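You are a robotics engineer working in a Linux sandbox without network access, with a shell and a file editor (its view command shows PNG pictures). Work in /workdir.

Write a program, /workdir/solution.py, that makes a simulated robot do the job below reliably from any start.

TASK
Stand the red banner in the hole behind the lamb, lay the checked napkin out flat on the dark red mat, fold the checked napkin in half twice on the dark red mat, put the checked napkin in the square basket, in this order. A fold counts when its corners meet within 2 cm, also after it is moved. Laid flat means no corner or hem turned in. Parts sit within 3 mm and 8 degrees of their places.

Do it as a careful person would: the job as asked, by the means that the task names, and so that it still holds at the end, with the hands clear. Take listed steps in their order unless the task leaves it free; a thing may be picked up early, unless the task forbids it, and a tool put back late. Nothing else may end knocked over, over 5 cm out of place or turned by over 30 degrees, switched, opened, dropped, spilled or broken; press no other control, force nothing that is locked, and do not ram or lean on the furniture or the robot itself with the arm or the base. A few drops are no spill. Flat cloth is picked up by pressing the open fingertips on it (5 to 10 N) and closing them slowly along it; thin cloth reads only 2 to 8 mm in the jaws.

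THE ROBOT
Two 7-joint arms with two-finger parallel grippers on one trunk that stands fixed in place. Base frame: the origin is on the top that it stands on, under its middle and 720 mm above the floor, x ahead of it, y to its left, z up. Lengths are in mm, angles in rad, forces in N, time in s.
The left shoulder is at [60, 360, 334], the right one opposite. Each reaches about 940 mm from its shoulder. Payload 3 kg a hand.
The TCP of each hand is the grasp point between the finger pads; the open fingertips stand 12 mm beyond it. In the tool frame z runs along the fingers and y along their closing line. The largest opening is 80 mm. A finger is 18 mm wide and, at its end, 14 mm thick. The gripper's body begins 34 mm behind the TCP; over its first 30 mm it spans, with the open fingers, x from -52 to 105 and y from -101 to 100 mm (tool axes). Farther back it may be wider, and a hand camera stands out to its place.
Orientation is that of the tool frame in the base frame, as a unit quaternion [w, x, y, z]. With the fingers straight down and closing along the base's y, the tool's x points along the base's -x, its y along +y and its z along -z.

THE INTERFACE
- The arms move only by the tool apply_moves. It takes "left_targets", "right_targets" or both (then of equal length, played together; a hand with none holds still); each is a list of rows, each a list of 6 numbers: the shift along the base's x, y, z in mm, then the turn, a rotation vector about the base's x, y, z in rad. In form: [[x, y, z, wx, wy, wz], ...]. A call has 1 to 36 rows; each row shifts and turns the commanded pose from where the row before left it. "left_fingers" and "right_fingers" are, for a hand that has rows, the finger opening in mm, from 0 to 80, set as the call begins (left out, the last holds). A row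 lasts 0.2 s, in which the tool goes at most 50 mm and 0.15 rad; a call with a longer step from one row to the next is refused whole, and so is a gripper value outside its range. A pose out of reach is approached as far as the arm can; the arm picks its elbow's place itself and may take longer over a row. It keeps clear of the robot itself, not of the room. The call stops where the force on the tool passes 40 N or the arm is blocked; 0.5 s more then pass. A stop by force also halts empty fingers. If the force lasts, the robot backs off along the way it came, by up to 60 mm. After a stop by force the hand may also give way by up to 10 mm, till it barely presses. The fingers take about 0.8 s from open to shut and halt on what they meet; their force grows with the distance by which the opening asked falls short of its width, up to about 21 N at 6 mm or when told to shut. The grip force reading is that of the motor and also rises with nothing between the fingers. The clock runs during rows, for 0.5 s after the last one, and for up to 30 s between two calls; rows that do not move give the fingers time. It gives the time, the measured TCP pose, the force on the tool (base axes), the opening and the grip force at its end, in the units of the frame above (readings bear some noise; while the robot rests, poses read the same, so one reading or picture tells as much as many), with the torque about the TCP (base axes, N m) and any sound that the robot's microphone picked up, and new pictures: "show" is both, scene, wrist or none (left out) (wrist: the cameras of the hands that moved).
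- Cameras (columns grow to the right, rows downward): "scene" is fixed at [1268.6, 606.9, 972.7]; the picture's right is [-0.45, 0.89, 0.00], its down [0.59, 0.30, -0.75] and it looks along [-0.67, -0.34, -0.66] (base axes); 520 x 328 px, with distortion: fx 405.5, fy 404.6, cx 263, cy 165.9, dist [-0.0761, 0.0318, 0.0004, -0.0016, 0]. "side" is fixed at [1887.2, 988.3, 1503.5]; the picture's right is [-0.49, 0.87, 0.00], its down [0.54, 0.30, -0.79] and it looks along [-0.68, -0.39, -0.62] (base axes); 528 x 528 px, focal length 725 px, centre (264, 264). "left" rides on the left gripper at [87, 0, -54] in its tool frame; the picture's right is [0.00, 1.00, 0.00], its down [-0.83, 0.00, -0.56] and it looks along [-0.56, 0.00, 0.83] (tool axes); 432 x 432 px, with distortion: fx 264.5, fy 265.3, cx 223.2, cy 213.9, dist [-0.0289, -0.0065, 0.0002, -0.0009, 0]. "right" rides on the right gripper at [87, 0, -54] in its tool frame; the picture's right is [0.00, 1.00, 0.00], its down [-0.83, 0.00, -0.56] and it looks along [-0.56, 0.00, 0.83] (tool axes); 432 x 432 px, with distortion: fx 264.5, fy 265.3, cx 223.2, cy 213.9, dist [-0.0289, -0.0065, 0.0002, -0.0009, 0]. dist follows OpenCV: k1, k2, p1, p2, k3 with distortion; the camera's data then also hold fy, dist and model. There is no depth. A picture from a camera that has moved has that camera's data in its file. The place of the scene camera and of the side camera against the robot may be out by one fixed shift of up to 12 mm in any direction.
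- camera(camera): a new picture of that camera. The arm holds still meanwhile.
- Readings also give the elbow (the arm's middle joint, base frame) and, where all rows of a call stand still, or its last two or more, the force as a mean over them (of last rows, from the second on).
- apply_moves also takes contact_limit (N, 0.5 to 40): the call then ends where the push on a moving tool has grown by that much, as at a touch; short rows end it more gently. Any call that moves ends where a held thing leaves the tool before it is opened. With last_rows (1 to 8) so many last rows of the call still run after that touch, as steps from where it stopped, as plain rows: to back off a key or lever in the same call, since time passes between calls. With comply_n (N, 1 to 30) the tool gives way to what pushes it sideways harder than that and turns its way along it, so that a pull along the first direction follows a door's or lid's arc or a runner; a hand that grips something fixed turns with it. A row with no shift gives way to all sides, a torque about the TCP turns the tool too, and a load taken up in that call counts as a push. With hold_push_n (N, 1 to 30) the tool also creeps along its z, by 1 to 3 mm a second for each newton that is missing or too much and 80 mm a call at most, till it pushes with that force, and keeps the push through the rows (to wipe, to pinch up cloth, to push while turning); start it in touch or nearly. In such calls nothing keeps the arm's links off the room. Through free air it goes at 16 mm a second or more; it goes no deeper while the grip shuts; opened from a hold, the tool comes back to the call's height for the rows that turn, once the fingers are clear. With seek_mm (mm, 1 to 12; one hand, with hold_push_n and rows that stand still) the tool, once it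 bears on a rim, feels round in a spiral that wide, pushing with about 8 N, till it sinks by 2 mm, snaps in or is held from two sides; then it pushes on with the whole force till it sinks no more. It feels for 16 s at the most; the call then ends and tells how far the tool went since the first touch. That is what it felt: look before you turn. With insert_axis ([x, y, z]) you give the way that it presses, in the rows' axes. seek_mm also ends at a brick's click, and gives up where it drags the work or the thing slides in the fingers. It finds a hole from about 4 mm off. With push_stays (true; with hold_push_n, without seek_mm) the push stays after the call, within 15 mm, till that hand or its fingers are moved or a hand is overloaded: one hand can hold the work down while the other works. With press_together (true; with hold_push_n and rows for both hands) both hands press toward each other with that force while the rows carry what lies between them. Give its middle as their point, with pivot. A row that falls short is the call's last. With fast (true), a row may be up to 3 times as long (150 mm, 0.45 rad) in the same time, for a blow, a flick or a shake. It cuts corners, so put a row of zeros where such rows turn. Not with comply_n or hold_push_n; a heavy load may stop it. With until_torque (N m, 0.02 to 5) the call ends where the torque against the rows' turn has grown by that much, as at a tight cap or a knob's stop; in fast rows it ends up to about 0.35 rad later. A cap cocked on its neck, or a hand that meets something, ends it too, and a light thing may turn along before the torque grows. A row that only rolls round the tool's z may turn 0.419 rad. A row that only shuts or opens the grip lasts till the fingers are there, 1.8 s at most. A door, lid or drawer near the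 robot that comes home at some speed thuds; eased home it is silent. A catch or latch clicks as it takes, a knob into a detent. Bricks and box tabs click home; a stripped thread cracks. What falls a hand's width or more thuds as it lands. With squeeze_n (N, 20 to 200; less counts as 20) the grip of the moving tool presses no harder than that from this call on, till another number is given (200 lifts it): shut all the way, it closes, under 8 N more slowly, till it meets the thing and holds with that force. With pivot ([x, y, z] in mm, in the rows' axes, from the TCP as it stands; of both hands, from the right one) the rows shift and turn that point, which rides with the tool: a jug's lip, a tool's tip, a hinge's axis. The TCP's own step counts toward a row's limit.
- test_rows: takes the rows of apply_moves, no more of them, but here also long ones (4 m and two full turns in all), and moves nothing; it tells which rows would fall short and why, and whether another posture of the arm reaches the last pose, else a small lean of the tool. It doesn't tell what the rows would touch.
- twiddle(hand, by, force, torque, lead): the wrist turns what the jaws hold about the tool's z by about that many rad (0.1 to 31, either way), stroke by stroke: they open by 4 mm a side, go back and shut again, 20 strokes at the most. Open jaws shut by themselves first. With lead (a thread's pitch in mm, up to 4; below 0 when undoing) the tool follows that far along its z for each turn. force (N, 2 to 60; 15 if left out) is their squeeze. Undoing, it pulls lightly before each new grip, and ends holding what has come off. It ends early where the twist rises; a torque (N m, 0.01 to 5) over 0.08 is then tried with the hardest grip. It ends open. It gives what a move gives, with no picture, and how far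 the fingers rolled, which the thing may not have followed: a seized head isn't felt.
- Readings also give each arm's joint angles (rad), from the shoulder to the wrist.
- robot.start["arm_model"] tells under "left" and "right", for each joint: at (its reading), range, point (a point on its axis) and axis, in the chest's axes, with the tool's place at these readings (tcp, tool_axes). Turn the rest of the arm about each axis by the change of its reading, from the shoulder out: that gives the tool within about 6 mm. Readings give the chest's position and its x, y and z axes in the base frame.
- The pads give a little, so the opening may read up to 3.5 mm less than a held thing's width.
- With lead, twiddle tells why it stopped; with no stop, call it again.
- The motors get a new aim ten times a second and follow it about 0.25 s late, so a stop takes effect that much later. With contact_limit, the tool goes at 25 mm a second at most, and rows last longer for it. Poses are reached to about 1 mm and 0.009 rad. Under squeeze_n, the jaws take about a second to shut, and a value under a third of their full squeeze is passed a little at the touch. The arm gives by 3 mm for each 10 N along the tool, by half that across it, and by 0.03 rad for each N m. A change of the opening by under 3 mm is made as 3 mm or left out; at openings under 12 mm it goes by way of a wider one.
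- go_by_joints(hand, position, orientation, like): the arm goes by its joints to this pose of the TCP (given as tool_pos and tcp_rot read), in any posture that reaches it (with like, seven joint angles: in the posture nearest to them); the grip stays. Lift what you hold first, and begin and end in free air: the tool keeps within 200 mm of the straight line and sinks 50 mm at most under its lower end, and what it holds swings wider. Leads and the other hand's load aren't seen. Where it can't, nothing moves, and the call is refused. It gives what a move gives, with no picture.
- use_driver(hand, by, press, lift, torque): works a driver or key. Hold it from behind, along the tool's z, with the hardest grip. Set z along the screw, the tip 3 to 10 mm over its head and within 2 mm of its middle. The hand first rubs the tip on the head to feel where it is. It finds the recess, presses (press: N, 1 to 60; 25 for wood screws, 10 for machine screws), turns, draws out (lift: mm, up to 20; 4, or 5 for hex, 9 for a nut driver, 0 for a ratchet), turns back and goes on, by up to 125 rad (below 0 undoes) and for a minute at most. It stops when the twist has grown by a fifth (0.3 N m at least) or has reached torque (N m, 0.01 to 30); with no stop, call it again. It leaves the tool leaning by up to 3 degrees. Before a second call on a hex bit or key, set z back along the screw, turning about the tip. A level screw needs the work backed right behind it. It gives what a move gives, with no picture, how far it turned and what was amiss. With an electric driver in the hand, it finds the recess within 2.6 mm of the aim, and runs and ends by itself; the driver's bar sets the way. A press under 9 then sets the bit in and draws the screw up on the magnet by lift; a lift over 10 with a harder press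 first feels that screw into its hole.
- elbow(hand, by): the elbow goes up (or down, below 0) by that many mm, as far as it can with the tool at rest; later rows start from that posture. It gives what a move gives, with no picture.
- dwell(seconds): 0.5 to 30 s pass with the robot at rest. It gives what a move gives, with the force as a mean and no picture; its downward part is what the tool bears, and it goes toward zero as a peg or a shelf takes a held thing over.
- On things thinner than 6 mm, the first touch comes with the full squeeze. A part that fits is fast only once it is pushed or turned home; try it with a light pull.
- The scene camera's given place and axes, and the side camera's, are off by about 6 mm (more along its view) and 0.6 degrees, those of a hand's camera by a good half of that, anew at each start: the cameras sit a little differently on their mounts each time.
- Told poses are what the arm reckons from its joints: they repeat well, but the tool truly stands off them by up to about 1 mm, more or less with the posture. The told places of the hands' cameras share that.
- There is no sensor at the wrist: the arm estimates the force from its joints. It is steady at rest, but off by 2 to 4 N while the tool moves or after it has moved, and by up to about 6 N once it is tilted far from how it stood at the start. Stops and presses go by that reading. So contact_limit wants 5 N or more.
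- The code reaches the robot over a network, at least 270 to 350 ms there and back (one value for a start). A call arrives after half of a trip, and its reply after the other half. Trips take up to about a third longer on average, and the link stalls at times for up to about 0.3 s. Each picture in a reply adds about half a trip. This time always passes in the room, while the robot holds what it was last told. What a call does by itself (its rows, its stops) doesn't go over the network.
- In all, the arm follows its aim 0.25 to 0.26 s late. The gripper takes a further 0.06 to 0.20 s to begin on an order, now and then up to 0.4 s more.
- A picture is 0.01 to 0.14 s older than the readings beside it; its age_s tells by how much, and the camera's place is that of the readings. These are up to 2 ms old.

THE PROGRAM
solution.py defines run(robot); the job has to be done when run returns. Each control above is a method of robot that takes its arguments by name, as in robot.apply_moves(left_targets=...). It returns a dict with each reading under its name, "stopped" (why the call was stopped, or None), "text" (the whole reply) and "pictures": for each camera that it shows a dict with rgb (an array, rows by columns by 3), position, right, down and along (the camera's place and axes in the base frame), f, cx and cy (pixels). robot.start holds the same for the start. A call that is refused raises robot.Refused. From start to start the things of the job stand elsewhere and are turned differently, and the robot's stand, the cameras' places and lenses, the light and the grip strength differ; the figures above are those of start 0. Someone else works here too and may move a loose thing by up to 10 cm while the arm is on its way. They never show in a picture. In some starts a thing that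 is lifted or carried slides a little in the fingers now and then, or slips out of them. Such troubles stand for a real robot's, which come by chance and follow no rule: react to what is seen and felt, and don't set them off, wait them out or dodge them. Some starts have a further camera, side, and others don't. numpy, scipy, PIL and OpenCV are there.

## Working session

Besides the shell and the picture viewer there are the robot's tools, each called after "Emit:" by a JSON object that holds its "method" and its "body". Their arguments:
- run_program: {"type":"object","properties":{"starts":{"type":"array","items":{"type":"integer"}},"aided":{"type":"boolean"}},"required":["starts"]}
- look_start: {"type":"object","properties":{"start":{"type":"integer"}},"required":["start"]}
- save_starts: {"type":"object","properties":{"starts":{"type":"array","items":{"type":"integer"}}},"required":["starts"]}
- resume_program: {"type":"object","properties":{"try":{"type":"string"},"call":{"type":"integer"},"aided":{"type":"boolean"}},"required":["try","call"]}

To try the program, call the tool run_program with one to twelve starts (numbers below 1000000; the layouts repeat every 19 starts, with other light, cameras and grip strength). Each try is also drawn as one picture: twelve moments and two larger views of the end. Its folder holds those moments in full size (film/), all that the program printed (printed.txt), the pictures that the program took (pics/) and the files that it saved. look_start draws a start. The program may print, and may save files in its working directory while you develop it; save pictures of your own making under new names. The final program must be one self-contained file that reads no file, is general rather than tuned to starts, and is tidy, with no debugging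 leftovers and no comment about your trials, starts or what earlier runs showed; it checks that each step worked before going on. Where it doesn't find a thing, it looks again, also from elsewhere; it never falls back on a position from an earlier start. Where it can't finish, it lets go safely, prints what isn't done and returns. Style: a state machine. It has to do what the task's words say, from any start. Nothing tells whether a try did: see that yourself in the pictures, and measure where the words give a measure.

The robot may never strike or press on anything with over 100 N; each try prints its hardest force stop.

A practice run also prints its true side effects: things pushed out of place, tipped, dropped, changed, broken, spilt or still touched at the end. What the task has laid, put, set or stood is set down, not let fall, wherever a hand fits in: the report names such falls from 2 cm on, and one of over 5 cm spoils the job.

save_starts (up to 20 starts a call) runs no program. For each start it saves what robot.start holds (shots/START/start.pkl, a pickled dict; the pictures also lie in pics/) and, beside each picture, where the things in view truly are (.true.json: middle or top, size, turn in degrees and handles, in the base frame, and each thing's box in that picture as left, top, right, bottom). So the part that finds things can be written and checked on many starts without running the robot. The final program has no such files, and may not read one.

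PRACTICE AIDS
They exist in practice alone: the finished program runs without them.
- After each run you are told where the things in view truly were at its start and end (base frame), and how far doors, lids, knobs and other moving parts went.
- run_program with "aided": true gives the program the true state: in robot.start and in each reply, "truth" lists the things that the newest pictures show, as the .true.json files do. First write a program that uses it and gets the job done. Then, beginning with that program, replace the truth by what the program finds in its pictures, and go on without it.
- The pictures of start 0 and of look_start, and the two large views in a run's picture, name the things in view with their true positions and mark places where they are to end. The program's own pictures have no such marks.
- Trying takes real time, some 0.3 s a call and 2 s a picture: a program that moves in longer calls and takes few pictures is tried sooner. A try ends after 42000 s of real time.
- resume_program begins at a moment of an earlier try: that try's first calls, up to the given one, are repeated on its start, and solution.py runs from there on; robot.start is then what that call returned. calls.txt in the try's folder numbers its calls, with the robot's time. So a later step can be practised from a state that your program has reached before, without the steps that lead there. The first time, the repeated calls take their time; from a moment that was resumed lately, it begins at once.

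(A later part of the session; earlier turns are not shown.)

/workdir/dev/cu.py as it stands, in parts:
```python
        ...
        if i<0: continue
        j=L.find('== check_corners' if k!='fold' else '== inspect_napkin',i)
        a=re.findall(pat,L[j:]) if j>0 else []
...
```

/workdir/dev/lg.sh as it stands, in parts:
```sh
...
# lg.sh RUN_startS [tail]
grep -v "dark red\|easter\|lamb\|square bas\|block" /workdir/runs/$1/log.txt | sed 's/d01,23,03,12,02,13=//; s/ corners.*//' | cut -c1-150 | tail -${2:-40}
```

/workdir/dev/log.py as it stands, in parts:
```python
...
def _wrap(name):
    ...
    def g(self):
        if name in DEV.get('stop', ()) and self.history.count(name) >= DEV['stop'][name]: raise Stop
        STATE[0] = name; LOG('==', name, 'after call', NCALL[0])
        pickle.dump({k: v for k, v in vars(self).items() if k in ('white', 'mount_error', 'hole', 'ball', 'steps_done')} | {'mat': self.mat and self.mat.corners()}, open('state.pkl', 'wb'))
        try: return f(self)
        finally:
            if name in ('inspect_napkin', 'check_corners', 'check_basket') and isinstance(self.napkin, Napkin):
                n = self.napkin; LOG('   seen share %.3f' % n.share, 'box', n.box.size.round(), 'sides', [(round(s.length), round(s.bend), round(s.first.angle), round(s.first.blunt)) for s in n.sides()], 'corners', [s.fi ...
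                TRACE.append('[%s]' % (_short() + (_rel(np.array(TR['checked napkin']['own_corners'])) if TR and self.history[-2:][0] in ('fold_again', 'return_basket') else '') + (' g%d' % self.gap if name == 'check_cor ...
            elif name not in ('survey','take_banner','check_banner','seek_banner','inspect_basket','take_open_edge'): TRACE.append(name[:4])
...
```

Emit:
{"method": "run_program", "body": {"starts": [476,477,478,479,480,482,483,485,486,487,500,503], "aided": true}}

```text
start 476: the program ran to its end; ended at 553 s after 182 calls; force stops 0; side effects: none; picture: runs/245_start476/film.png
truly, at the start (base frame, mm): plaster lamb middle [292.0, 217.0, 40.0], turned 162.0 degrees; easter banner middle [437.0, 200.0, 73.0], turned -83.0 degrees; checked napkin middle [599.0, 322.0, 11.0], its own corners [[504.0, 440.0, 1.0], [507.0, 224.0, 1.0], [690.0, 192.0, 1.0], [683.0, 427.0, 1.0]], 48% lying open; dark red mat top [414.0, -150.0, 4.0], turned -90.0 degrees; square basket top [361.0, 413.0, 5.0], turned -90.0 degrees; square basket middle [361.0, 413.0, 15.0], turned -90.0 degrees; white egg middle [546.0, 742.0, 71.0], turned 0.0 degrees; dark red mat middle [414.0, -150.0, 2.0], turned -90.0 degrees; banner block middle [433.0, 227.0, 12.0], turned -83.0 degrees; white egg middle [494.0, 794.0, 71.0], turned 0.0 degrees; dye bowl middle [290.0, 750.0, 80.0], turned 0.0 degrees; boiled egg tray middle [520.0, 820.0, 50.0], turned 90.0 degrees; white egg middle [546.0, 846.0, 71.0], turned 0.0 degrees
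truly, at the end (base frame, mm): plaster lamb middle [292.0, 216.0, 40.0], turned 162.0 degrees; easter banner middle [358.0, 189.0, 71.0], turned -30.0 degrees; checked napkin middle [350.0, 396.0, 11.0], its own corners [[291.0, 328.0, 6.0], [270.0, 332.0, 8.0], [286.0, 336.0, 6.0], [283.0, 337.0, 6.0]], 26% lying open; dark red mat top [414.0, -150.0, 4.0], turned -90.0 degrees; square basket top [361.0, 412.0, 5.0], turned -90.0 degrees; small t-shirt middle [369.0, -584.0, 52.0], its own corners (two of the hem, then the upper outer ends) [[479.0, -559.0, 55.0], [476.0, -634.0, 49.0], [397.0, -651.0, 51.0], [400.0, -521.0, 52.0]], the middle of its top edge [480.0, -582.0, 51.0], 29% lying open; folded t-shirt middle [376.0, -582.0, 31.0], turned -89.0 degrees; banner block middle [433.0, 227.0, 12.0], turned -83.0 degrees; folded t-shirt middle [387.0, -589.0, 10.0], turned -91.0 degrees; square basket middle [361.0, 412.0, 15.0], turned -90.0 degrees
M nip Q7 g8 (1,3,0)(1,0,0)(-2,-2,1)(0,-2,5) top33
M pat Q6 g8 (1,3,0)(0,0,0)(-2,-2,1)(0,-1,5) top33
B lay Q17 g12 (3,-7,0)(0,0,2)(-3,-3,2)(0,9,0) top33
B pat Q16 g14 (0,-7,0)(-2,1,0)(-4,-2,1)(5,8,0) top32
B nip2 Q22 g5 (-1,-10,0)(-3,2,0)(-3,0,1)(9,8,4) top31
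B pat2 Q22 g5 (-2,-10,0)(-3,2,0)(-4,0,0)(9,8,2) top31
The job is done.
lay_ Ul [0.26/22] retu [0.26/21(9,8,0)(8,5,0)(4,21,2)] t=553 real 984

start 477: the program ran to its end; ended at 592 s after 195 calls; force stops 0; side effects: none; picture: runs/245_start477/film.png
truly, at the start (base frame, mm): plaster lamb middle [277.0, 204.0, 40.0], turned -178.0 degrees; easter banner middle [411.0, 214.0, 73.0], turned -78.0 degrees; checked napkin middle [599.0, 322.0, 11.0], its own corners [[504.0, 440.0, 1.0], [507.0, 224.0, 1.0], [690.0, 192.0, 1.0], [683.0, 427.0, 1.0]], 48% lying open; dark red mat top [414.0, -145.0, 4.0], turned -89.0 degrees; square basket top [361.0, 413.0, 5.0], turned -90.0 degrees; square basket middle [361.0, 413.0, 15.0], turned -90.0 degrees; white egg middle [546.0, 742.0, 71.0], turned 0.0 degrees; banner block middle [406.0, 241.0, 12.0], turned -78.0 degrees; white egg middle [494.0, 794.0, 71.0], turned 0.0 degrees; dye bowl middle [290.0, 750.0, 80.0], turned 0.0 degrees; dark red mat middle [414.0, -145.0, 2.0], turned -89.0 degrees
truly, at the end (base frame, mm): plaster lamb middle [277.0, 204.0, 40.0], turned -177.0 degrees; easter banner middle [345.0, 192.0, 71.0], turned -30.0 degrees; checked napkin middle [348.0, 399.0, 14.0], its own corners [[282.0, 334.0, 6.0], [287.0, 330.0, 7.0], [290.0, 331.0, 6.0], [291.0, 330.0, 6.0]], 24% lying open; dark red mat top [414.0, -145.0, 4.0], turned -89.0 degrees; square basket top [359.0, 413.0, 5.0], turned -90.0 degrees; small t-shirt middle [369.0, -584.0, 52.0], its own corners (two of the hem, then the upper outer ends) [[479.0, -559.0, 55.0], [476.0, -634.0, 49.0], [397.0, -651.0, 51.0], [400.0, -521.0, 52.0]], the middle of its top edge [480.0, -582.0, 51.0],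 29% lying open; folded t-shirt middle [376.0, -582.0, 31.0], turned -89.0 degrees; banner block middle [406.0, 241.0, 12.0], turned -78.0 degrees; folded t-shirt middle [387.0, -589.0, 10.0], turned -91.0 degrees; square basket middle [359.0, 413.0, 15.0], turned -90.0 degrees
M nip Q17 g16 (4,8,5)(2,-1,0)(1,-2,1)(-7,-4,2) top37
M pat Q18 g17 (4,9,2)(2,-2,0)(1,-2,1)(-7,-5,2) top37
M nip2 Q16 g7 (2,10,3)(2,-4,3)(0,-2,6)(-4,-4,9) top37
M pat2 Q24 g21 (2,16,2)(1,-4,0)(0,-4,1)(-4,-6,2) top37
B lay Q13 g2 (2,7,0)(0,-4,2)(0,-1,7)(-2,-1,9) top46
B pat Q18 g16 (4,10,0)(-2,-7,0)(-1,-3,1)(-1,0,1) top45
B nip2 Q10 g2 (4,4,6)(-1,-1,0)(0,0,2)(-1,-1,3) top44
B pat2 Q9 g10 (1,6,0)(-1,-2,0)(-1,-1,0)(0,-1,1) top44
The job is done.
lay_ [0.24/9] retu [0.24/10(-4,-9,0)(-3,-8,0)(-4,-5,1)] t=592 real 989

start 478: the program ran to its end; ended at 553 s after 180 calls; force stops 0; side effects: none; picture: runs/245_start478/film.png
truly, at the start (base frame, mm): plaster lamb middle [225.0, 224.0, 40.0], turned 161.0 degrees; easter banner middle [430.0, 217.0, 73.0], turned -98.0 degrees; checked napkin middle [599.0, 322.0, 11.0], its own corners [[504.0, 440.0, 1.0], [507.0, 224.0, 1.0], [690.0, 192.0, 1.0], [683.0, 427.0, 1.0]], 48% lying open; dark red mat top [419.0, -157.0, 4.0], turned -89.0 degrees; square basket top [361.0, 413.0, 5.0], turned -90.0 degrees; square basket middle [361.0, 413.0, 15.0], turned -90.0 degrees; banner block middle [433.0, 244.0, 12.0], turned -98.0 degrees; white egg middle [546.0, 742.0, 71.0], turned 0.0 degrees; white egg middle [494.0, 794.0, 71.0], turned 0.0 degrees; dark red mat middle [419.0, -157.0, 2.0], turned -89.0 degrees; dye bowl middle [290.0, 750.0, 80.0], turned 0.0 degrees; boiled egg tray middle [520.0, 820.0, 50.0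], turned 90.0 degrees; white egg middle [546.0, 846.0, 71.0], turned 0.0 degrees
truly, at the end (base frame, mm): plaster lamb middle [225.0, 224.0, 40.0], turned 161.0 degrees; easter banner middle [287.0, 191.0, 71.0], turned -46.0 degrees; checked napkin middle [361.0, 395.0, 13.0], its own corners [[288.0, 333.0, 6.0], [283.0, 342.0, 9.0], [289.0, 328.0, 7.0], [288.0, 328.0, 6.0]], 25% lying open; dark red mat top [419.0, -157.0, 4.0], turned -89.0 degrees; square basket top [361.0, 412.0, 5.0], turned -90.0 degrees; small t-shirt middle [369.0, -584.0, 52.0], its own corners (two of the hem, then the upper outer ends) [[479.0, -559.0, 55.0], [476.0, -634.0, 49.0], [397.0, -651.0, 51.0], [400.0, -521.0, 52.0]], the middle of its top edge [480.0, -582.0, 51.0], 29% lying open; folded t-shirt middle [376.0, -582.0, 31.0], turned -89.0 degrees; banner block middle [431.0, 244.0, 12.0], turned -96.0 degrees; folded t-shirt middle [387.0, -589.0, 10.0], turned -91.0 degrees; square basket middle [361.0, 412.0, 15.0], turned -90.0 degrees
M nip Q8 g6 (1,2,7)(0,-1,4)(1,-1,9)(-2,0,12) top37
M pat Q6 g8 (1,2,2)(0,-1,1)(0,-2,3)(-3,1,6) top37
B lay Q14 g5 (1,4,8)(0,-1,0)(0,-5,2)(-3,3,12) top42
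B pat Q13 g12 (0,3,2)(2,-4,0)(2,-5,0)(-4,5,6) top42
B nip2 Q13 g5 (0,3,6)(1,-4,1)(2,-5,3)(-3,6,8) top40
B pat2 Q16 g15 (-1,0,0)(3,-5,0)(2,-5,1)(-4,10,3) top40
The job is done.
lay_ Ul [0.25/17] retu [0.25/15(-5,0,0)(-5,-1,1)(9,5,3)] t=553 real 958

start 479: the program ran to its end; ended at 604 s after 204 calls; force stops 0; side effects: none; picture: runs/245_start479/film.png
truly, at the start (base frame, mm): plaster lamb middle [275.0, 246.0, 40.0], turned 169.0 degrees; easter banner middle [432.0, 209.0, 73.0], turned -103.0 degrees; checked napkin middle [599.0, 322.0, 11.0], its own corners [[504.0, 440.0, 1.0], [507.0, 224.0, 1.0], [690.0, 192.0, 1.0], [683.0, 427.0, 1.0]], 48% lying open; dark red mat top [438.0, -153.0, 4.0], turned -91.0 degrees; square basket top [361.0, 413.0, 5.0], turned -90.0 degrees; square basket middle [361.0, 413.0, 15.0], turned -90.0 degrees; banner block middle [438.0, 236.0, 12.0], turned -103.0 degrees; white egg middle [546.0, 742.0, 71.0], turned 0.0 degrees; dark red mat middle [438.0, -153.0, 2.0], turned -91.0 degrees; white egg middle [494.0, 794.0, 71.0], turned 0.0 degrees; boiled egg tray middle [520.0, 820.0, 50.0], turned 90.0 degrees; white egg middle [546.0, 846.0, 71.0], turned 0.0 degrees
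truly, at the end (base frame, mm): plaster lamb middle [274.0, 246.0, 40.0], turned 169.0 degrees; easter banner middle [343.0, 227.0, 71.0], turned -22.0 degrees; checked napkin middle [355.0, 395.0, 15.0], its own corners [[291.0, 336.0, 7.0], [287.0, 322.0, 6.0], [291.0, 326.0, 6.0], [297.0, 328.0, 6.0]], 24% lying open; dark red mat top [438.0, -153.0, 4.0], turned -91.0 degrees; square basket top [360.0, 413.0, 5.0], turned -90.0 degrees; small t-shirt middle [369.0, -584.0, 52.0], its own corners (two of the hem, then the upper outer ends) [[479.0, -559.0, 55.0], [476.0, -634.0, 49.0], [397.0, -651.0, 51.0], [400.0, -521.0, 52.0]], the middle of its top edge [480.0, -582.0, 51.0], 29% lying open; folded t-shirt middle [376.0, -582.0, 31.0], turned -89.0 degrees; banner block middle [437.0, 235.0, 12.0], turned -102.0 degrees; folded t-shirt middle [387.0, -589.0, 10.0], turned -91.0 degrees; square basket middle [360.0, 413.0, 15.0], turned -90.0 degrees; dark red mat middle [438.0, -153.0, 2.0], turned -91.0 degrees
M nip Q14 g10 (3,6,9)(0,0,1)(0,-2,4)(-3,-5,4) top31
M pat Q15 g17 (2,9,2)(0,0,0)(0,-2,1)(-2,-5,2) top31
M nip2 Q9 g6 (1,4,7)(0,0,1)(0,0,3)(-1,-3,4) top31
M pat2 Q13 g16 (1,8,2)(0,0,0)(0,-2,1)(-1,-4,2) top31
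B lay Q14 g8 (1,9,10)(-2,-1,1)(1,-2,3)(0,-4,5) top38
B pat Q25 g20 (-3,16,3)(-1,-3,0)(2,-4,0)(2,-9,0) top36
B nip2 Q14 g2 (-1,3,11)(-6,0,0)(1,-1,3)(5,-1,7) top41
B pat2 Q15 g6 (-4,7,1)(-5,-4,0)(1,0,0)(7,-1,0) top37
return_basket: stopped in row 8 (left hand): the held thing left the tool
The job is done.
lay_ [0.24/15] retu [0.25/15(-8,-6,-1)(-10,0,-1)(-14,4,-1)] retu [0.24/15(-8,-6,-1)(-10,0,-1)(-14,4,-1)] t=604 real 1013

start 480: the program ran to its end; ended at 488 s after 162 calls; force stops 0; side effects: none; picture: runs/245_start480/film.png
truly, at the start (base frame, mm): plaster lamb middle [269.0, 225.0, 40.0], turned 163.0 degrees; easter banner middle [439.0, 226.0, 73.0], turned -88.0 degrees; checked napkin middle [599.0, 322.0, 11.0], its own corners [[504.0, 440.0, 1.0], [507.0, 224.0, 1.0], [690.0, 192.0, 1.0], [683.0, 427.0, 1.0]], 48% lying open; dark red mat top [398.0, -149.0, 4.0], turned -90.0 degrees; square basket top [361.0, 413.0, 5.0], turned -90.0 degrees; square basket middle [361.0, 413.0, 15.0], turned -90.0 degrees; banner block middle [438.0, 254.0, 12.0], turned -88.0 degrees; dark red mat middle [398.0, -149.0, 2.0], turned -90.0 degrees; white egg middle [546.0, 742.0, 71.0], turned 0.0 degrees; white egg middle [494.0, 794.0, 71.0], turned 0.0 degrees; dye bowl middle [290.0, 750.0, 80.0], turned 0.0 degrees
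truly, at the end (base frame, mm): plaster lamb middle [269.0, 226.0, 40.0], turned 163.0 degrees; easter banner middle [333.0, 196.0, 71.0], turned -39.0 degrees; checked napkin middle [353.0, 406.0, 11.0], its own corners [[291.0, 327.0, 6.0], [293.0, 337.0, 11.0], [289.0, 332.0, 9.0], [291.0, 331.0, 8.0]], 25% lying open; dark red mat top [398.0, -149.0, 4.0], turned -90.0 degrees; square basket top [360.0, 416.0, 5.0], turned -91.0 degrees; small t-shirt middle [369.0, -584.0, 52.0], its own corners (two of the hem, then the upper outer ends) [[479.0, -559.0, 55.0], [476.0, -634.0, 49.0], [397.0, -651.0, 51.0], [400.0, -521.0, 52.0]], the middle of its top edge [480.0, -582.0, 51.0], 29% lying open; banner block middle [438.0, 253.0, 12.0], turned -88.0 degrees; folded t-shirt middle [376.0, -582.0, 31.0], turned -89.0 degrees; folded t-shirt middle [387.0, -589.0, 10.0], turned -91.0 degrees; square basket middle [360.0, 416.0, 15.0], turned -91.0 degrees
M nip Q13 g5 (4,2,0)(1,0,1)(2,0,1)(-7,-3,5) top27
M pat Q13 g6 (3,3,0)(1,1,0)(1,0,1)(-7,-4,4) top27
B lay Q17 g7 (4,-3,0)(0,0,2)(0,1,4)(-5,2,13) top33
B pat Q11 g7 (3,-3,0)(0,0,2)(1,1,3)(-5,2,5) top33
The job is done.
lay_ [0.26/12] retu [0.25/11(4,0,2)(5,2,3)(10,-2,5)] t=488 real 844

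start 482: the program ran to its end; ended at 620 s after 205 calls; force stops 0; side effects: none; picture: runs/245_start482/film.png
truly, at the start (base frame, mm): plaster lamb middle [273.0, 198.0, 40.0], turned 173.0 degrees; easter banner middle [403.0, 216.0, 73.0], turned -95.0 degrees; checked napkin middle [599.0, 322.0, 11.0], its own corners [[504.0, 440.0, 1.0], [507.0, 224.0, 1.0], [690.0, 192.0, 1.0], [683.0, 427.0, 1.0]], 48% lying open; dark red mat top [402.0, -154.0, 4.0], turned -90.0 degrees; square basket top [361.0, 413.0, 5.0], turned -90.0 degrees; square basket middle [361.0, 413.0, 15.0], turned -90.0 degrees; white egg middle [546.0, 742.0, 71.0], turned 0.0 degrees; banner block middle [405.0, 243.0, 12.0], turned -95.0 degrees; dark red mat middle [402.0, -154.0, 2.0], turned -90.0 degrees; white egg middle [494.0, 794.0, 71.0], turned 0.0 degrees; dye bowl middle [290.0, 750.0, 80.0], turned 0.0 degrees; boiled egg tray middle [520.0, 820.0, 50.0], turned 90.0 degrees; white egg middle [546.0, 846.0, 71.0], turned 0.0 degrees
truly, at the end (base frame, mm): plaster lamb middle [274.0, 198.0, 40.0], turned 173.0 degrees; easter banner middle [339.0, 175.0, 71.0], turned -42.0 degrees; checked napkin middle [343.0, 412.0, 15.0], its own corners [[304.0, 336.0, 10.0], [283.0, 331.0, 7.0], [291.0, 327.0, 10.0], [300.0, 338.0, 8.0]], 24% lying open; dark red mat top [402.0, -154.0, 4.0], turned -90.0 degrees; square basket top [363.0, 408.0, 5.0], turned -90.0 degrees; small t-shirt middle [369.0, -584.0, 52.0], its own corners (two of the hem, then the upper outer ends) [[479.0, -559.0, 55.0], [476.0, -634.0, 49.0], [397.0, -651.0, 51.0], [400.0, -521.0, 52.0]], the middle of its top edge [480.0, -582.0, 51.0], 29% lying open;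 folded t-shirt middle [376.0, -582.0, 31.0], turned -89.0 degrees; banner block middle [403.0, 243.0, 12.0], turned -94.0 degrees; folded t-shirt middle [387.0, -589.0, 10.0], turned -91.0 degrees; square basket middle [363.0, 408.0, 15.0], turned -90.0 degrees
M nip Q9 g8 (-1,0,3)(-4,-1,4)(4,-2,5)(0,4,6) top31
M pat Q10 g10 (-1,0,0)(-5,-2,0)(5,-2,1)(1,4,3) top31
bring_basket: stopped in row 25 (left hand): the held thing left the tool
M nip Q11 g5 (-2,-3,2)(-3,-2,3)(5,0,9)(1,5,6) top32
M pat Q10 g11 (-3,-3,0)(-4,-1,0)(5,0,1)(2,5,3) top32
B lay Q13 g1 (-2,-3,5)(-4,1,4)(4,0,14)(2,2,4) top43
B pat Q17 g12 (-4,-6,3)(-5,1,1)(3,-3,2)(6,7,0) top43
B nip2 Q14 g1 (-5,-2,6)(-6,0,5)(7,-1,8)(4,3,0) top43
B pat2 Q23 g10 (-8,-6,4)(-7,-1,2)(6,-2,3)(8,9,0) top43
The job is done.
lay_ [0.25/24] retu [0.24/22(2,4,-2)(-9,13,0)(-5,21,-3)] t=620 real 1004

start 483: the program ran to its end; ended at 582 s after 190 calls; force stops 0; side effects: none; picture: runs/245_start483/film.png
truly, at the start (base frame, mm): plaster lamb middle [288.0, 199.0, 40.0], turned 172.0 degrees; easter banner middle [464.0, 207.0, 73.0], turned -57.0 degrees; checked napkin middle [599.0, 322.0, 11.0], its own corners [[504.0, 440.0, 1.0], [507.0, 224.0, 1.0], [690.0, 192.0, 1.0], [683.0, 427.0, 1.0]], 48% lying open; dark red mat top [413.0, -155.0, 4.0], turned -89.0 degrees; square basket top [361.0, 413.0, 5.0], turned -90.0 degrees; square basket middle [361.0, 413.0, 15.0], turned -90.0 degrees; white egg middle [546.0, 742.0, 71.0], turned 0.0 degrees; banner block middle [449.0, 230.0, 12.0], turned -57.0 degrees; white egg middle [494.0, 794.0, 71.0], turned 0.0 degrees; dye bowl middle [290.0, 750.0, 80.0], turned 0.0 degrees; dark red mat middle [413.0, -155.0, 2.0], turned -89.0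 degrees; boiled egg tray middle [520.0, 820.0, 50.0], turned 90.0 degrees; white egg middle [546.0, 846.0, 71.0], turned 0.0 degrees
truly, at the end (base frame, mm): plaster lamb middle [287.0, 199.0, 40.0], turned 172.0 degrees; easter banner middle [356.0, 181.0, 71.0], turned -27.0 degrees; checked napkin middle [358.0, 393.0, 12.0], its own corners [[282.0, 338.0, 7.0], [286.0, 323.0, 7.0], [288.0, 330.0, 7.0], [288.0, 334.0, 6.0]], 25% lying open; dark red mat top [413.0, -155.0, 4.0], turned -89.0 degrees; square basket top [362.0, 412.0, 5.0], turned -90.0 degrees; small t-shirt middle [369.0, -584.0, 52.0], its own corners (two of the hem, then the upper outer ends) [[479.0, -559.0, 55.0], [476.0, -634.0, 49.0], [397.0, -651.0, 51.0], [400.0, -521.0, 52.0]], the middle of its top edge [480.0, -582.0, 51.0], 29% lying open; folded t-shirt middle [376.0, -582.0, 31.0], turned -89.0 degrees; banner block middle [450.0, 230.0, 12.0], turned -57.0 degrees; folded t-shirt middle [387.0, -589.0, 10.0], turned -91.0 degrees; square basket middle [362.0, 412.0, 15.0], turned -90.0 degrees
M nip Q9 g4 (4,3,5)(0,0,3)(-1,0,5)(-3,-3,4) top29
M pat Q9 g7 (3,3,2)(0,0,1)(-2,0,2)(-2,-3,3) top29
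B lay Q10 g5 (2,3,10)(-1,0,3)(-1,0,5)(0,-2,2) top41
B pat Q20 g22 (0,12,2)(-1,-1,0)(-1,-3,1)(2,-7,0) top38
B nip2 Q14 g9 (0,5,8)(-3,2,7)(0,-3,18)(4,-5,16) top39
B pat2 Q25 g22 (-2,9,3)(-3,5,4)(0,-1,8)(5,-13,11) top37
return_basket: stopped in row 5 (left hand): the held thing left the tool
Not done: make the napkin's corners meet.
lay_ [0.24/25] retu [0.25/16(-4,-6,-1)(-8,-6,0)(-15,-4,0)] retu [0.25/16(-4,-6,-1)(-8,-6,0)(-15,-4,0)] t=582 real 986

start 485: the program ran to its end; ended at 560 s after 179 calls; force stops 0; side effects: none; picture: runs/245_start485/film.png
truly, at the start (base frame, mm): plaster lamb middle [241.0, 214.0, 40.0], turned 162.0 degrees; easter banner middle [447.0, 212.0, 73.0], turned -98.0 degrees; checked napkin middle [599.0, 322.0, 11.0], its own corners [[504.0, 440.0, 1.0], [507.0, 224.0, 1.0], [690.0, 192.0, 1.0], [683.0, 427.0, 1.0]], 48% lying open; dark red mat top [405.0, -152.0, 4.0], turned -91.0 degrees; square basket top [361.0, 413.0, 5.0], turned -90.0 degrees; square basket middle [361.0, 413.0, 15.0], turned -90.0 degrees; dark red mat middle [405.0, -152.0, 2.0], turned -91.0 degrees; banner block middle [451.0, 239.0, 12.0], turned -98.0 degrees; white egg middle [546.0, 742.0, 71.0], turned 0.0 degrees; white egg middle [494.0, 794.0, 71.0], turned 0.0 degrees; dye bowl middle [290.0, 750.0, 80.0], turned 0.0 degrees; boiled egg tray middle [520.0, 820.0, 50.0], turned 90.0 degrees; white egg middle [546.0, 846.0, 71.0], turned 0.0 degrees
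truly, at the end (base frame, mm): plaster lamb middle [241.0, 214.0, 40.0], turned 162.0 degrees; easter banner middle [307.0, 186.0, 71.0], turned -34.0 degrees; checked napkin middle [346.0, 404.0, 14.0], its own corners [[292.0, 337.0, 6.0], [275.0, 335.0, 6.0], [283.0, 328.0, 8.0], [290.0, 329.0, 6.0]], 25% lying open; dark red mat top [405.0, -152.0, 4.0], turned -91.0 degrees; square basket top [358.0, 410.0, 5.0], turned -90.0 degrees; small t-shirt middle [369.0, -584.0, 52.0], its own corners (two of the hem, then the upper outer ends) [[479.0, -559.0, 55.0], [476.0, -634.0, 49.0], [397.0, -651.0, 51.0], [400.0, -521.0, 52.0]], the middle of its top edge [480.0, -582.0, 51.0], 29% lying open; banner block middle [451.0, 238.0, 12.0], turned -98.0 degrees; folded t-shirt middle [376.0, -582.0, 31.0], turned -89.0 degrees; folded t-shirt middle [387.0, -589.0, 10.0], turned -91.0 degrees; square basket middle [358.0, 410.0, 15.0], turned -90.0 degrees
M nip Q14 g7 (0,3,6)(0,0,3)(0,-2,5)(-1,0,17) top28
M pat Q10 g11 (0,5,3)(1,-2,0)(1,-3,0)(-3,1,8) top28
B lay Q21 g4 (-1,0,7)(-2,-1,0)(2,-1,2)(2,1,21) top37
B pat Q11 g11 (-4,1,0)(-1,-3,0)(3,-2,0)(2,4,7) top37
B nip2 Q13 g5 (-6,0,4)(-4,-2,0)(5,-2,8)(4,5,6) top36
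B pat2 Q16 g13 (-8,-1,0)(-1,-6,0)(4,-1,2)(4,8,0) top37
The job is done.
lay_ Ul [0.26/16] retu [0.25/17(-8,2,0)(-9,9,2)(-2,17,0)] t=560 real 970

start 486: the program ran to its end; ended at 762 s after 234 calls; force stops 0; side effects: none; picture: runs/245_start486/film.png
truly, at the start (base frame, mm): plaster lamb middle [214.0, 226.0, 40.0], turned 154.0 degrees; easter banner middle [355.0, 222.0, 73.0], turned -94.0 degrees; checked napkin middle [599.0, 322.0, 11.0], its own corners [[504.0, 440.0, 1.0], [507.0, 224.0, 1.0], [690.0, 192.0, 1.0], [683.0, 427.0, 1.0]], 48% lying open; dark red mat top [414.0, -150.0, 4.0], turned -90.0 degrees; square basket top [361.0, 413.0, 5.0], turned -90.0 degrees; square basket middle [361.0, 413.0, 15.0], turned -90.0 degrees; dark red mat middle [414.0, -150.0, 2.0], turned -90.0 degrees; white egg middle [546.0, 742.0, 71.0], turned 0.0 degrees; dye bowl middle [290.0, 750.0, 80.0], turned 0.0 degrees; white egg middle [494.0, 794.0, 71.0], turned 0.0 degrees; banner block middle [357.0, 249.0, 12.0], turned -94.0 degrees; boiled egg tray middle [520.0, 820.0, 50.0], turned 90.0 degrees; white egg middle [546.0, 846.0, 71.0], turned 0.0 degrees
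truly, at the end (base frame, mm): plaster lamb middle [214.0, 226.0, 40.0], turned 154.0 degrees; easter banner middle [275.0, 189.0, 71.0], turned -40.0 degrees; checked napkin middle [547.0, -141.0, 8.0], its own corners [[483.0, 69.0, 5.0], [638.0, -144.0, 15.0], [532.0, -196.0, 17.0], [675.0, -143.0, 4.0]], 45% lying open; dark red mat top [414.0, -150.0, 4.0], turned -90.0 degrees; square basket top [361.0, 413.0, 5.0], turned -90.0 degrees; small t-shirt middle [369.0, -584.0, 52.0], its own corners (two of the hem, then the upper outer ends) [[479.0, -559.0, 55.0], [476.0, -634.0, 49.0], [397.0, -651.0, 51.0], [400.0, -521.0, 52.0]], the middle of its top edge [480.0, -582.0, 51.0], 29% lying open; folded t-shirt middle [376.0, -582.0, 31.0], turned -89.0 degrees; folded t-shirt middle [387.0, -589.0, 10.0], turned -91.0 degrees; banner block middle [357.0, 249.0, 12.0], turned -94.0 degrees; square basket middle [361.0, 413.0, 15.0], turned -90.0 degrees
spread_napkin: the left hand fell short of its aim
Giving up: inspect_napkin does not succeed.
Not done: lay the napkin out flat on the mat.
Not done: fold the napkin in half.
Not done: fold the napkin in half again.
Not done: put the napkin in the basket.
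seek plan Ul [0.48] fetc [0.77] spre [0.97] smoo [1.00] tidy [0.98] spre [0.75] spre [0.95] smoo [0.96] tidy Ul [0.96] spre Ul [1.00] tidy [1.00] fold [0.52/4,10] fold [0.34/16,25(-8,11,7)(49,137,0)(74,138,1)] shak [0.43] open [0.41] shak [0.33] shak t=762 real 1347

start 487: the program ran to its end; ended at 558 s after 180 calls; force stops 0; side effects: none; picture: runs/245_start487/film.png
truly, at the start (base frame, mm): plaster lamb middle [257.0, 237.0, 40.0], turned 166.0 degrees; easter banner middle [459.0, 201.0, 73.0], turned -88.0 degrees; checked napkin middle [599.0, 322.0, 11.0], its own corners [[504.0, 440.0, 1.0], [507.0, 224.0, 1.0], [690.0, 192.0, 1.0], [683.0, 427.0, 1.0]], 48% lying open; dark red mat top [417.0, -155.0, 4.0], turned -90.0 degrees; square basket top [361.0, 413.0, 5.0], turned -90.0 degrees; square basket middle [361.0, 413.0, 15.0], turned -90.0 degrees; white egg middle [546.0, 742.0, 71.0], turned 0.0 degrees; dye bowl middle [290.0, 750.0, 80.0], turned 0.0 degrees; white egg middle [494.0, 794.0, 71.0], turned 0.0 degrees; banner block middle [457.0, 228.0, 12.0], turned -87.0 degrees; dark red mat middle [417.0, -155.0, 2.0], turned -90.0 degrees; boiled egg tray middle [520.0, 820.0, 50.0], turned 90.0 degrees
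truly, at the end (base frame, mm): plaster lamb middle [257.0, 238.0, 40.0], turned 166.0 degrees; easter banner middle [324.0, 213.0, 71.0], turned -31.0 degrees; checked napkin middle [357.0, 397.0, 14.0], its own corners [[285.0, 337.0, 6.0], [291.0, 324.0, 7.0], [292.0, 328.0, 6.0], [289.0, 328.0, 6.0]], 25% lying open; dark red mat top [417.0, -155.0, 4.0], turned -90.0 degrees; square basket top [360.0, 413.0, 5.0], turned -90.0 degrees; small t-shirt middle [369.0, -584.0, 52.0], its own corners (two of the hem, then the upper outer ends) [[479.0, -559.0, 55.0], [476.0, -634.0, 49.0], [397.0, -651.0, 51.0], [400.0, -521.0, 52.0]], the middle of its top edge [480.0, -582.0, 51.0], 29% lying open; folded t-shirt middle [376.0, -582.0, 31.0], turned -89.0 degrees; banner block middle [457.0, 228.0, 12.0], turned -87.0 degrees; folded t-shirt middle [387.0, -589.0, 10.0], turned -91.0 degrees; square basket middle [360.0, 413.0, 15.0], turned -90.0 degrees
M nip Q12 g9 (1,7,3)(1,0,1)(-2,-2,3)(-1,-5,4) top33
M pat Q13 g13 (1,8,0)(2,0,0)(-2,-2,1)(-1,-4,3) top33
B lay Q15 g7 (2,7,0)(1,0,0)(-2,0,2)(-1,-7,3) top40
B pat Q20 g14 (0,11,0)(1,0,0)(-1,-2,1)(0,-8,1) top41
B nip2 Q10 g6 (0,5,0)(1,1,0)(0,-1,1)(0,-5,1) top41
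B pat2 Q13 g11 (-2,8,0)(1,0,0)(-1,-2,0)(2,-4,1) top42
The job is done.
lay_ Ul [0.26/14] retu [0.25/14(-9,-4,0)(-9,-7,0)(-13,-6,1)] t=557 real 950

start 500: the program ran to its end; ended at 572 s after 184 calls; force stops 0; side effects: none; picture: runs/245_start500/film.png
truly, at the start (base frame, mm): plaster lamb middle [268.0, 437.0, 40.0], turned 177.0 degrees; easter banner middle [476.0, 413.0, 73.0], turned -57.0 degrees; checked napkin middle [599.0, 522.0, 11.0], its own corners [[504.0, 640.0, 1.0], [507.0, 424.0, 1.0], [690.0, 392.0, 1.0], [683.0, 627.0, 1.0]], 48% lying open; dark red mat top [394.0, 46.0, 4.0], turned -91.0 degrees; square basket top [361.0, 613.0, 5.0], turned -90.0 degrees; dye bowl middle [290.0, 950.0, 80.0], turned 0.0 degrees; dark red mat middle [394.0, 46.0, 2.0], turned -91.0 degrees; square basket middle [361.0, 613.0, 15.0], turned -90.0 degrees
truly, at the end (base frame, mm): plaster lamb middle [268.0, 437.0, 40.0], turned 176.0 degrees; easter banner middle [340.0, 440.0, 71.0], turned 14.0 degrees; checked napkin middle [347.0, 609.0, 13.0], its own corners [[285.0, 539.0, 11.0], [291.0, 525.0, 6.0], [296.0, 528.0, 6.0], [295.0, 531.0, 6.0]], 26% lying open; dark red mat top [394.0, 46.0, 4.0], turned -91.0 degrees; square basket top [363.0, 612.0, 5.0], turned -90.0 degrees; small t-shirt middle [369.0, -385.0, 52.0], its own corners (two of the hem, then the upper outer ends) [[479.0, -361.0, 55.0], [476.0, -435.0, 49.0], [397.0, -451.0, 51.0], [400.0, -322.0, 52.0]], the middle of its top edge [480.0, -383.0, 49.0], 29% lying open; folded t-shirt middle [376.0, -382.0, 31.0], turned -89.0 degrees; folded t-shirt middle [387.0, -389.0, 10.0], turned -91.0 degrees; banner block middle [462.0, 436.0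, 12.0], turned -57.0 degrees; dark red mat middle [394.0, 46.0, 2.0], turned -91.0 degrees
M nip Q8 g8 (2,4,9)(1,0,2)(-1,-2,6)(-2,-2,7) top29
M pat Q10 g11 (2,6,3)(2,-2,0)(-1,-2,1)(-3,-2,3) top31
B lay Q17 g4 (2,10,1)(0,-1,4)(0,-3,5)(-2,-6,4) top34
B pat Q20 g18 (1,12,3)(0,-1,0)(-1,-4,0)(0,-7,0) top32
B nip2 Q8 g3 (1,3,8)(-2,0,2)(-1,-1,2)(3,-1,7) top37
B pat2 Q15 g9 (-1,10,4)(-3,-2,0)(-1,-3,0)(5,-3,0) top33
The job is done.
lay_ [0.26/16] retu [0.26/16(-8,-10,-5)(-11,-11,-5)(-14,-6,-5)] t=572 real 1049

start 503: the program ran to its end; ended at 554 s after 181 calls; force stops 0; side effects: none; picture: runs/245_start503/film.png
truly, at the start (base frame, mm): plaster lamb middle [278.0, 445.0, 40.0], turned 171.0 degrees; easter banner middle [438.0, 410.0, 73.0], turned -93.0 degrees; checked napkin middle [599.0, 522.0, 11.0], its own corners [[504.0, 640.0, 1.0], [507.0, 424.0, 1.0], [690.0, 392.0, 1.0], [683.0, 627.0, 1.0]], 48% lying open; dark red mat top [394.0, 48.0, 4.0], turned -92.0 degrees; square basket top [361.0, 613.0, 5.0], turned -90.0 degrees; dark red mat middle [394.0, 48.0, 2.0], turned -92.0 degrees; banner block middle [439.0, 437.0, 12.0], turned -93.0 degrees; square basket middle [361.0, 613.0, 15.0], turned -90.0 degrees
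truly, at the end (base frame, mm): plaster lamb middle [278.0, 445.0, 40.0], turned 171.0 degrees; easter banner middle [348.0, 447.0, 71.0], turned 19.0 degrees; checked napkin middle [358.0, 602.0, 13.0], its own corners [[285.0, 548.0, 7.0], [289.0, 530.0, 7.0], [290.0, 530.0, 6.0], [292.0, 532.0, 6.0]], 24% lying open; dark red mat top [394.0, 48.0, 4.0], turned -92.0 degrees; square basket top [360.0, 615.0, 5.0], turned -90.0 degrees; small t-shirt middle [369.0, -384.0, 52.0], its own corners (two of the hem, then the upper outer ends) [[479.0, -359.0, 55.0], [476.0, -435.0, 49.0], [397.0, -451.0, 51.0], [400.0, -322.0, 52.0]], the middle of its top edge [480.0, -382.0, 50.0], 29% lying open; folded t-shirt middle [376.0, -382.0, 31.0], turned -89.0 degrees; folded t-shirt middle [387.0, -389.0, 10.0], turned -91.0 degrees; banner block middle [439.0, 437.0, 12.0], turned -93.0 degrees; dark red mat middle [394.0, 48.0, 2.0], turned -92.0 degrees
M nip Q11 g6 (-2,5,7)(2,-2,1)(0,-2,4)(-1,-1,6) top29
M pat Q11 g9 (-2,6,2)(2,-3,0)(1,-2,2)(-1,-1,5) top29
B lay Q17 g13 (-2,10,9)(0,-2,0)(0,-3,1)(1,-5,3) top43
B pat Q22 g19 (-4,15,2)(1,-3,0)(1,-5,0)(2,-5,1) top43
B nip2 Q14 g6 (-3,8,3)(0,-1,0)(1,-1,0)(2,-4,2) top42
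B pat2 Q18 g11 (-6,11,1)(0,-4,0)(2,-4,0)(3,-3,1) top42
The job is done.
lay_ [0.24/18] retu [0.24/19(-16,-7,-1)(-18,-5,-1)(-18,-4,0)] t=554 real 1003
```

```bash
cd /workdir && grep -E '^==|nap |seen' runs/245_start486/log.txt | sed -n '8,60p' | sed 's/ after call//; s/^ *//; s/ d01.*//; s/ corners.*//' | tr '\n' ';' | sed 's/== inspect_napkin/\n/g' | cut -c1-250; head -3 dev/iv.py; cd dev; python3 iv.py 2>&1 | tail -1
```

```text
 20;seen share 0.400 box [215. 222.] sides [(216, 21, 88, 1), (165, 20, 108, 11), (199, 24, 80, -8), (173, 11, 91, -8)];== fetch_napkin 24;
 31;nap 621,6,5 497,-34,5 368,-287,5 592,-292,5 top28 open0.77;seen share 0.732 box [249. 312.] sides [(300, 6, 92, 4), (205, 9, 78, 3), (300, 27, 93, 1), (227, 9, 97, -6)];== spread_napkin 34;
 49;nap 626,54,5 331,42,5 359,-246,5 628,-247,5 top17 open0.97;seen share 0.943 box [300. 311.] sides [(301, 8, 88, 4), (296, 10, 82, 4), (288, 16, 84, 3), (276, 12, 116, 1)];== smooth_napkin 51;
 57;nap 639,57,5 342,26,5 388,-261,5 658,-245,5 top17 open1.00;seen share 0.949 box [303. 312.] sides [(304, 9, 89, 4), (298, 14, 73, 3), (288, 17, 83, 3), (279, 13, 117, 1)];== tidy_top_corner 59;
 70;nap 636,58,5 343,25,5 386,-260,5 656,-243,5 top17 open0.98;seen share 0.943 box [301. 312.] sides [(303, 9, 91, 5), (295, 11, 71, 2), (283, 17, 93, 3), (277, 13, 117, 1)];== spread_napkin 72;
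 84;nap 583,-65,6 401,40,5 362,-211,5 630,-221,5 top31 open0.75;seen share 0.723 box [290. 272.] sides [(257, 30, 86, 5), (171, 14, 122, -14), (234, 35, 166, 8), (279, 16, 116, 0)];== spread_napkin 87;
 102;nap 625,5,5 328,10,8 344,-264,5 607,-293,5 top23 open0.95;seen share 0.914 box [301. 299.] sides [(299, 9, 89, 7), (297, 5, 78, 3), (279, 18, 86, 0), (275, 6, 111, 6)];== smooth_napkin 104;
 110;nap 618,-7,5 323,-6,8 344,-292,5 607,-303,5 top19 open0.96;seen share 0.922 box [302. 296.] sides [(297, 7, 89, 8), (296, 5, 82, 4), (290, 15, 83, 0), (276, 9, 102, 2)];== tidy_top_corner 112;
 122;nap 618,-7,5 322,-5,5 344,-292,5 607,-303,5 top19 open0.96;seen share 0.924 box [303. 295.] sides [(297, 7, 89, 8), (294, 5, 81, 3), (289, 17, 95, 5), (275, 10, 103, 1)];== spread_napkin 125;
 140;nap 625,-250,6 645,47,8 348,63,5 331,-229,5 top15 open1.00;seen share 0.959 box [306. 307.] sides [(299, 12, 77, 5), (302, 12, 86, 5), (291, 8, 97, 3), (297, 11, 86, 3)];== tidy_top_corner 144;
 156;nap 625,-249,7 642,49,8 345,70,5 331,-227,5 top11 open1.00;seen share 0.957 box [306. 306.] sides [(299, 11, 78, 5), (301, 8, 86, 4), (300, 6, 78, -2), (296, 12, 85, 5)];== fold_once 158;
 170;nap 626,6,5 617,8,9 318,5,5 322,6,5 top20 open0.52;seen share 0.496 box [313. 159.] sides [(151, 10, 81, 0), (313, 11, 73, 4), (147, 7, 86, -1), (305, 7, 80, 4)];== fold_again 173;
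 185;nap H c0=434,-271,5 c1=389,-121,6 top35 3-0 (-14,2,7) 2-1 (-17,-18,-1);seen share 0.314 box [186. 214.] sides [(169, 11, 120, -1), (153, 6, 116, 2), (146, 4, 82, -1), (181, 46, 95, 1)];== shake_out_napkin 187;
 196;nap 624,134,5 550,-47,5 526,-249,8 680,-41,4 top28 open0.43;
# iv.py RUN[:starts] [scale]: plan views of every inspection that differs from the one before
from k import *
a=sys.argv[1].split(':'); run=int(a[0]); rows=[]; S=int((sys.argv+[0,0])[2] or 170)
IndexError: list index out of range
```

```bash
cd /workdir/dev; cat iv.py | tail -15; python3 iv.py 245:486 270; python3 -c "
import cv2; print(cv2.imread('/workdir/tmp/m.png').shape)"; sed -n '/== spread_napkin after call 34/,/== smooth/p' ../runs/245_start486/log.txt | grep '#' | cut -c1-110 | sed 's/ j[-0-9.]*//g; s/^ *//' | sed -n '3,10p';  sed -n '/== fold_again/,/== inspect/p' ../runs/245_start486/log.txt | grep '#' | cut -c1-120 | sed 's/ j[-0-9.]*//g; s/^ *//' | sed -n '3,10p'
```

```text
    acts=[(int(l.split()[-1]),l.split()[1]) for l in L if l.startswith('==') and 'inspect' not in l and 'check_b' not in l]; shots={}
    for n,st,q in k.keep:
        if st in ('inspect_napkin','check_basket'): shots[([(0,'')]+[x for x in acts if x[0]<n])[-1]]=(n,q)
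    for (c,name),(n,q) in shots.items():
        v=View(q,k.white,k.err); t=thing(q,'checked napkin'); N=find_napkin(v,[k.mat],5.3); c=N.box.centre if N else v.origin
        half=230 if N is None or N.box.size.max()>220 else 130
        P=Plan(v,at(c,5),half,1); im=u8(P.rgb)
        im=cv2.resize(np.ascontiguousarray(im.transpose(1,0,2)),(S,S),interpolation=cv2.INTER_AREA)
        if t:
            for i,p in enumerate(t['own_corners']): cv2.circle(im,tuple(((np.array(p[:2])-P.low)*S/2/half)[::-1].astype(int).tolist()),2,(0,255,0),-1)
        cv2.putText(im,'%d %s %d'%(s,name[:6],n),(3,12),0,0.4,(0,255,255),1); ims.append(im)
    ims=eval('ims[%s]'%(sys.argv+[':']*3)[3]) if len(sys.argv)>3 else ims
    for i in range(0,len(ims),10): rows.append(hcat(ims[i:i+10]))
PER=int(sys.argv[4]) if len(sys.argv)>4 else 1
cv2.imwrite('/workdir/tmp/m.png',vcat([hcat(rows[i:i+PER]) for i in range(0,len(rows),PER)]))
(548, 2744, 3)
#37 t118 l [587.2, -7.0, 50.8] F[3, 0, 0] w47.1 | r [557.9, -280.8, 51.0] F[-2, 1, 2] w47.1 
#38 t122 l [588.8, -8.5, 17.8] F[-1, 2, 5] w47.1 | r [558.1, -279.8, 17.5] F[-1, 0, 4] w47.1 
#39 t125 l [589.0, -8.8, 17.9] F[1, 1, 4] w2.3 | r [558.2, -280.1, 17.5] F[-1, 0, 4] w1.9 
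#40 t127 l [588.3, -8.2, 34.1] F[0, 0, -1] w2.3 | r [558.2, -280.2, 34.1] F[-1, 0, 0] w1.9 
#41 t132 l [295.0, 37.6, 310.2] F[1, 0, 0] w2.3 | r [294.9, -237.3, 310.9] F[-2, 0, 0] w1.9 
#42 t140 l [573.7, 37.5, 17.7] F[-2, 0, 6] w2.3 | r [573.6, -237.4, 17.8] F[-2, 0, 3] w1.9 
#43 t141 l [577.2, 37.2, 18.1] F[-1, 0, 3] w2.3 | r [577.9, -237.3, 17.7] F[-2, 2, 7] w1.9 
#44 t142 l [585.4, 37.3, 18.0] F[-2, 0, 6] w15.2 | r [584.9, -237.5, 17.7] F[-3, 0, 4] w14.8 
#176 t548 l [471.3, 11.9, 49.9] F[2, 1, 1] w46.0 | r [469.6, -113.7, 48.2] F[-1, 2, 2] w46.0 
#177 t552 l [471.5, 11.1, 20.1] F[1, 0, 5] w46.0 | r [469.9, -112.4, 20.4] F[-2, 0, 4] w46.0 
#178 t555 l [471.8, 11.0, 20.1] F[0, -2, 6] w1.9 | r [469.7, -111.7, 20.4] F[-2, 4, 7] w2.7 
#179 t556 l [471.4, 10.5, 33.9] F[0, -2, 0] w1.9 | r [469.0, -111.9, 34.2] F[0, 1, 0] w1.9 
#180 t559 l [471.6, 10.9, 169.8] F[1, -2, 0] w1.9 | r [469.4, -111.9, 170.3] F[0, 3, 0] w1.9 
#181 t564 l [286.8, -196.6, 170.8] F[4, -3, 0] w1.9 | r [373.9, -284.7, 170.2] F[-4, 3, 2] w1.9 
#182 t570 l [446.0, -37.6, 22.6] F[4, -3, 2] w1.9 | r [533.2, -125.9, 23.3] F[-7, 0, 5] w1.9 
#183 t571 l [448.6, -33.0, 22.0] F[2, -1, 2] w14.8 | r [537.9, -122.0, 22.8] F[0, 0, 0] w14.8 
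```

```bash
cd /workdir/dev; sed -i 's/range(0,len(ims),10): rows.append(hcat(ims\[i:i+10\]))/range(0,len(ims),1420\/\/S): rows.append(hcat(ims[i:i+1420\/\/S]))/' iv.py; python3 iv.py 245:486 280 1:16
```

```text
(no output)
```

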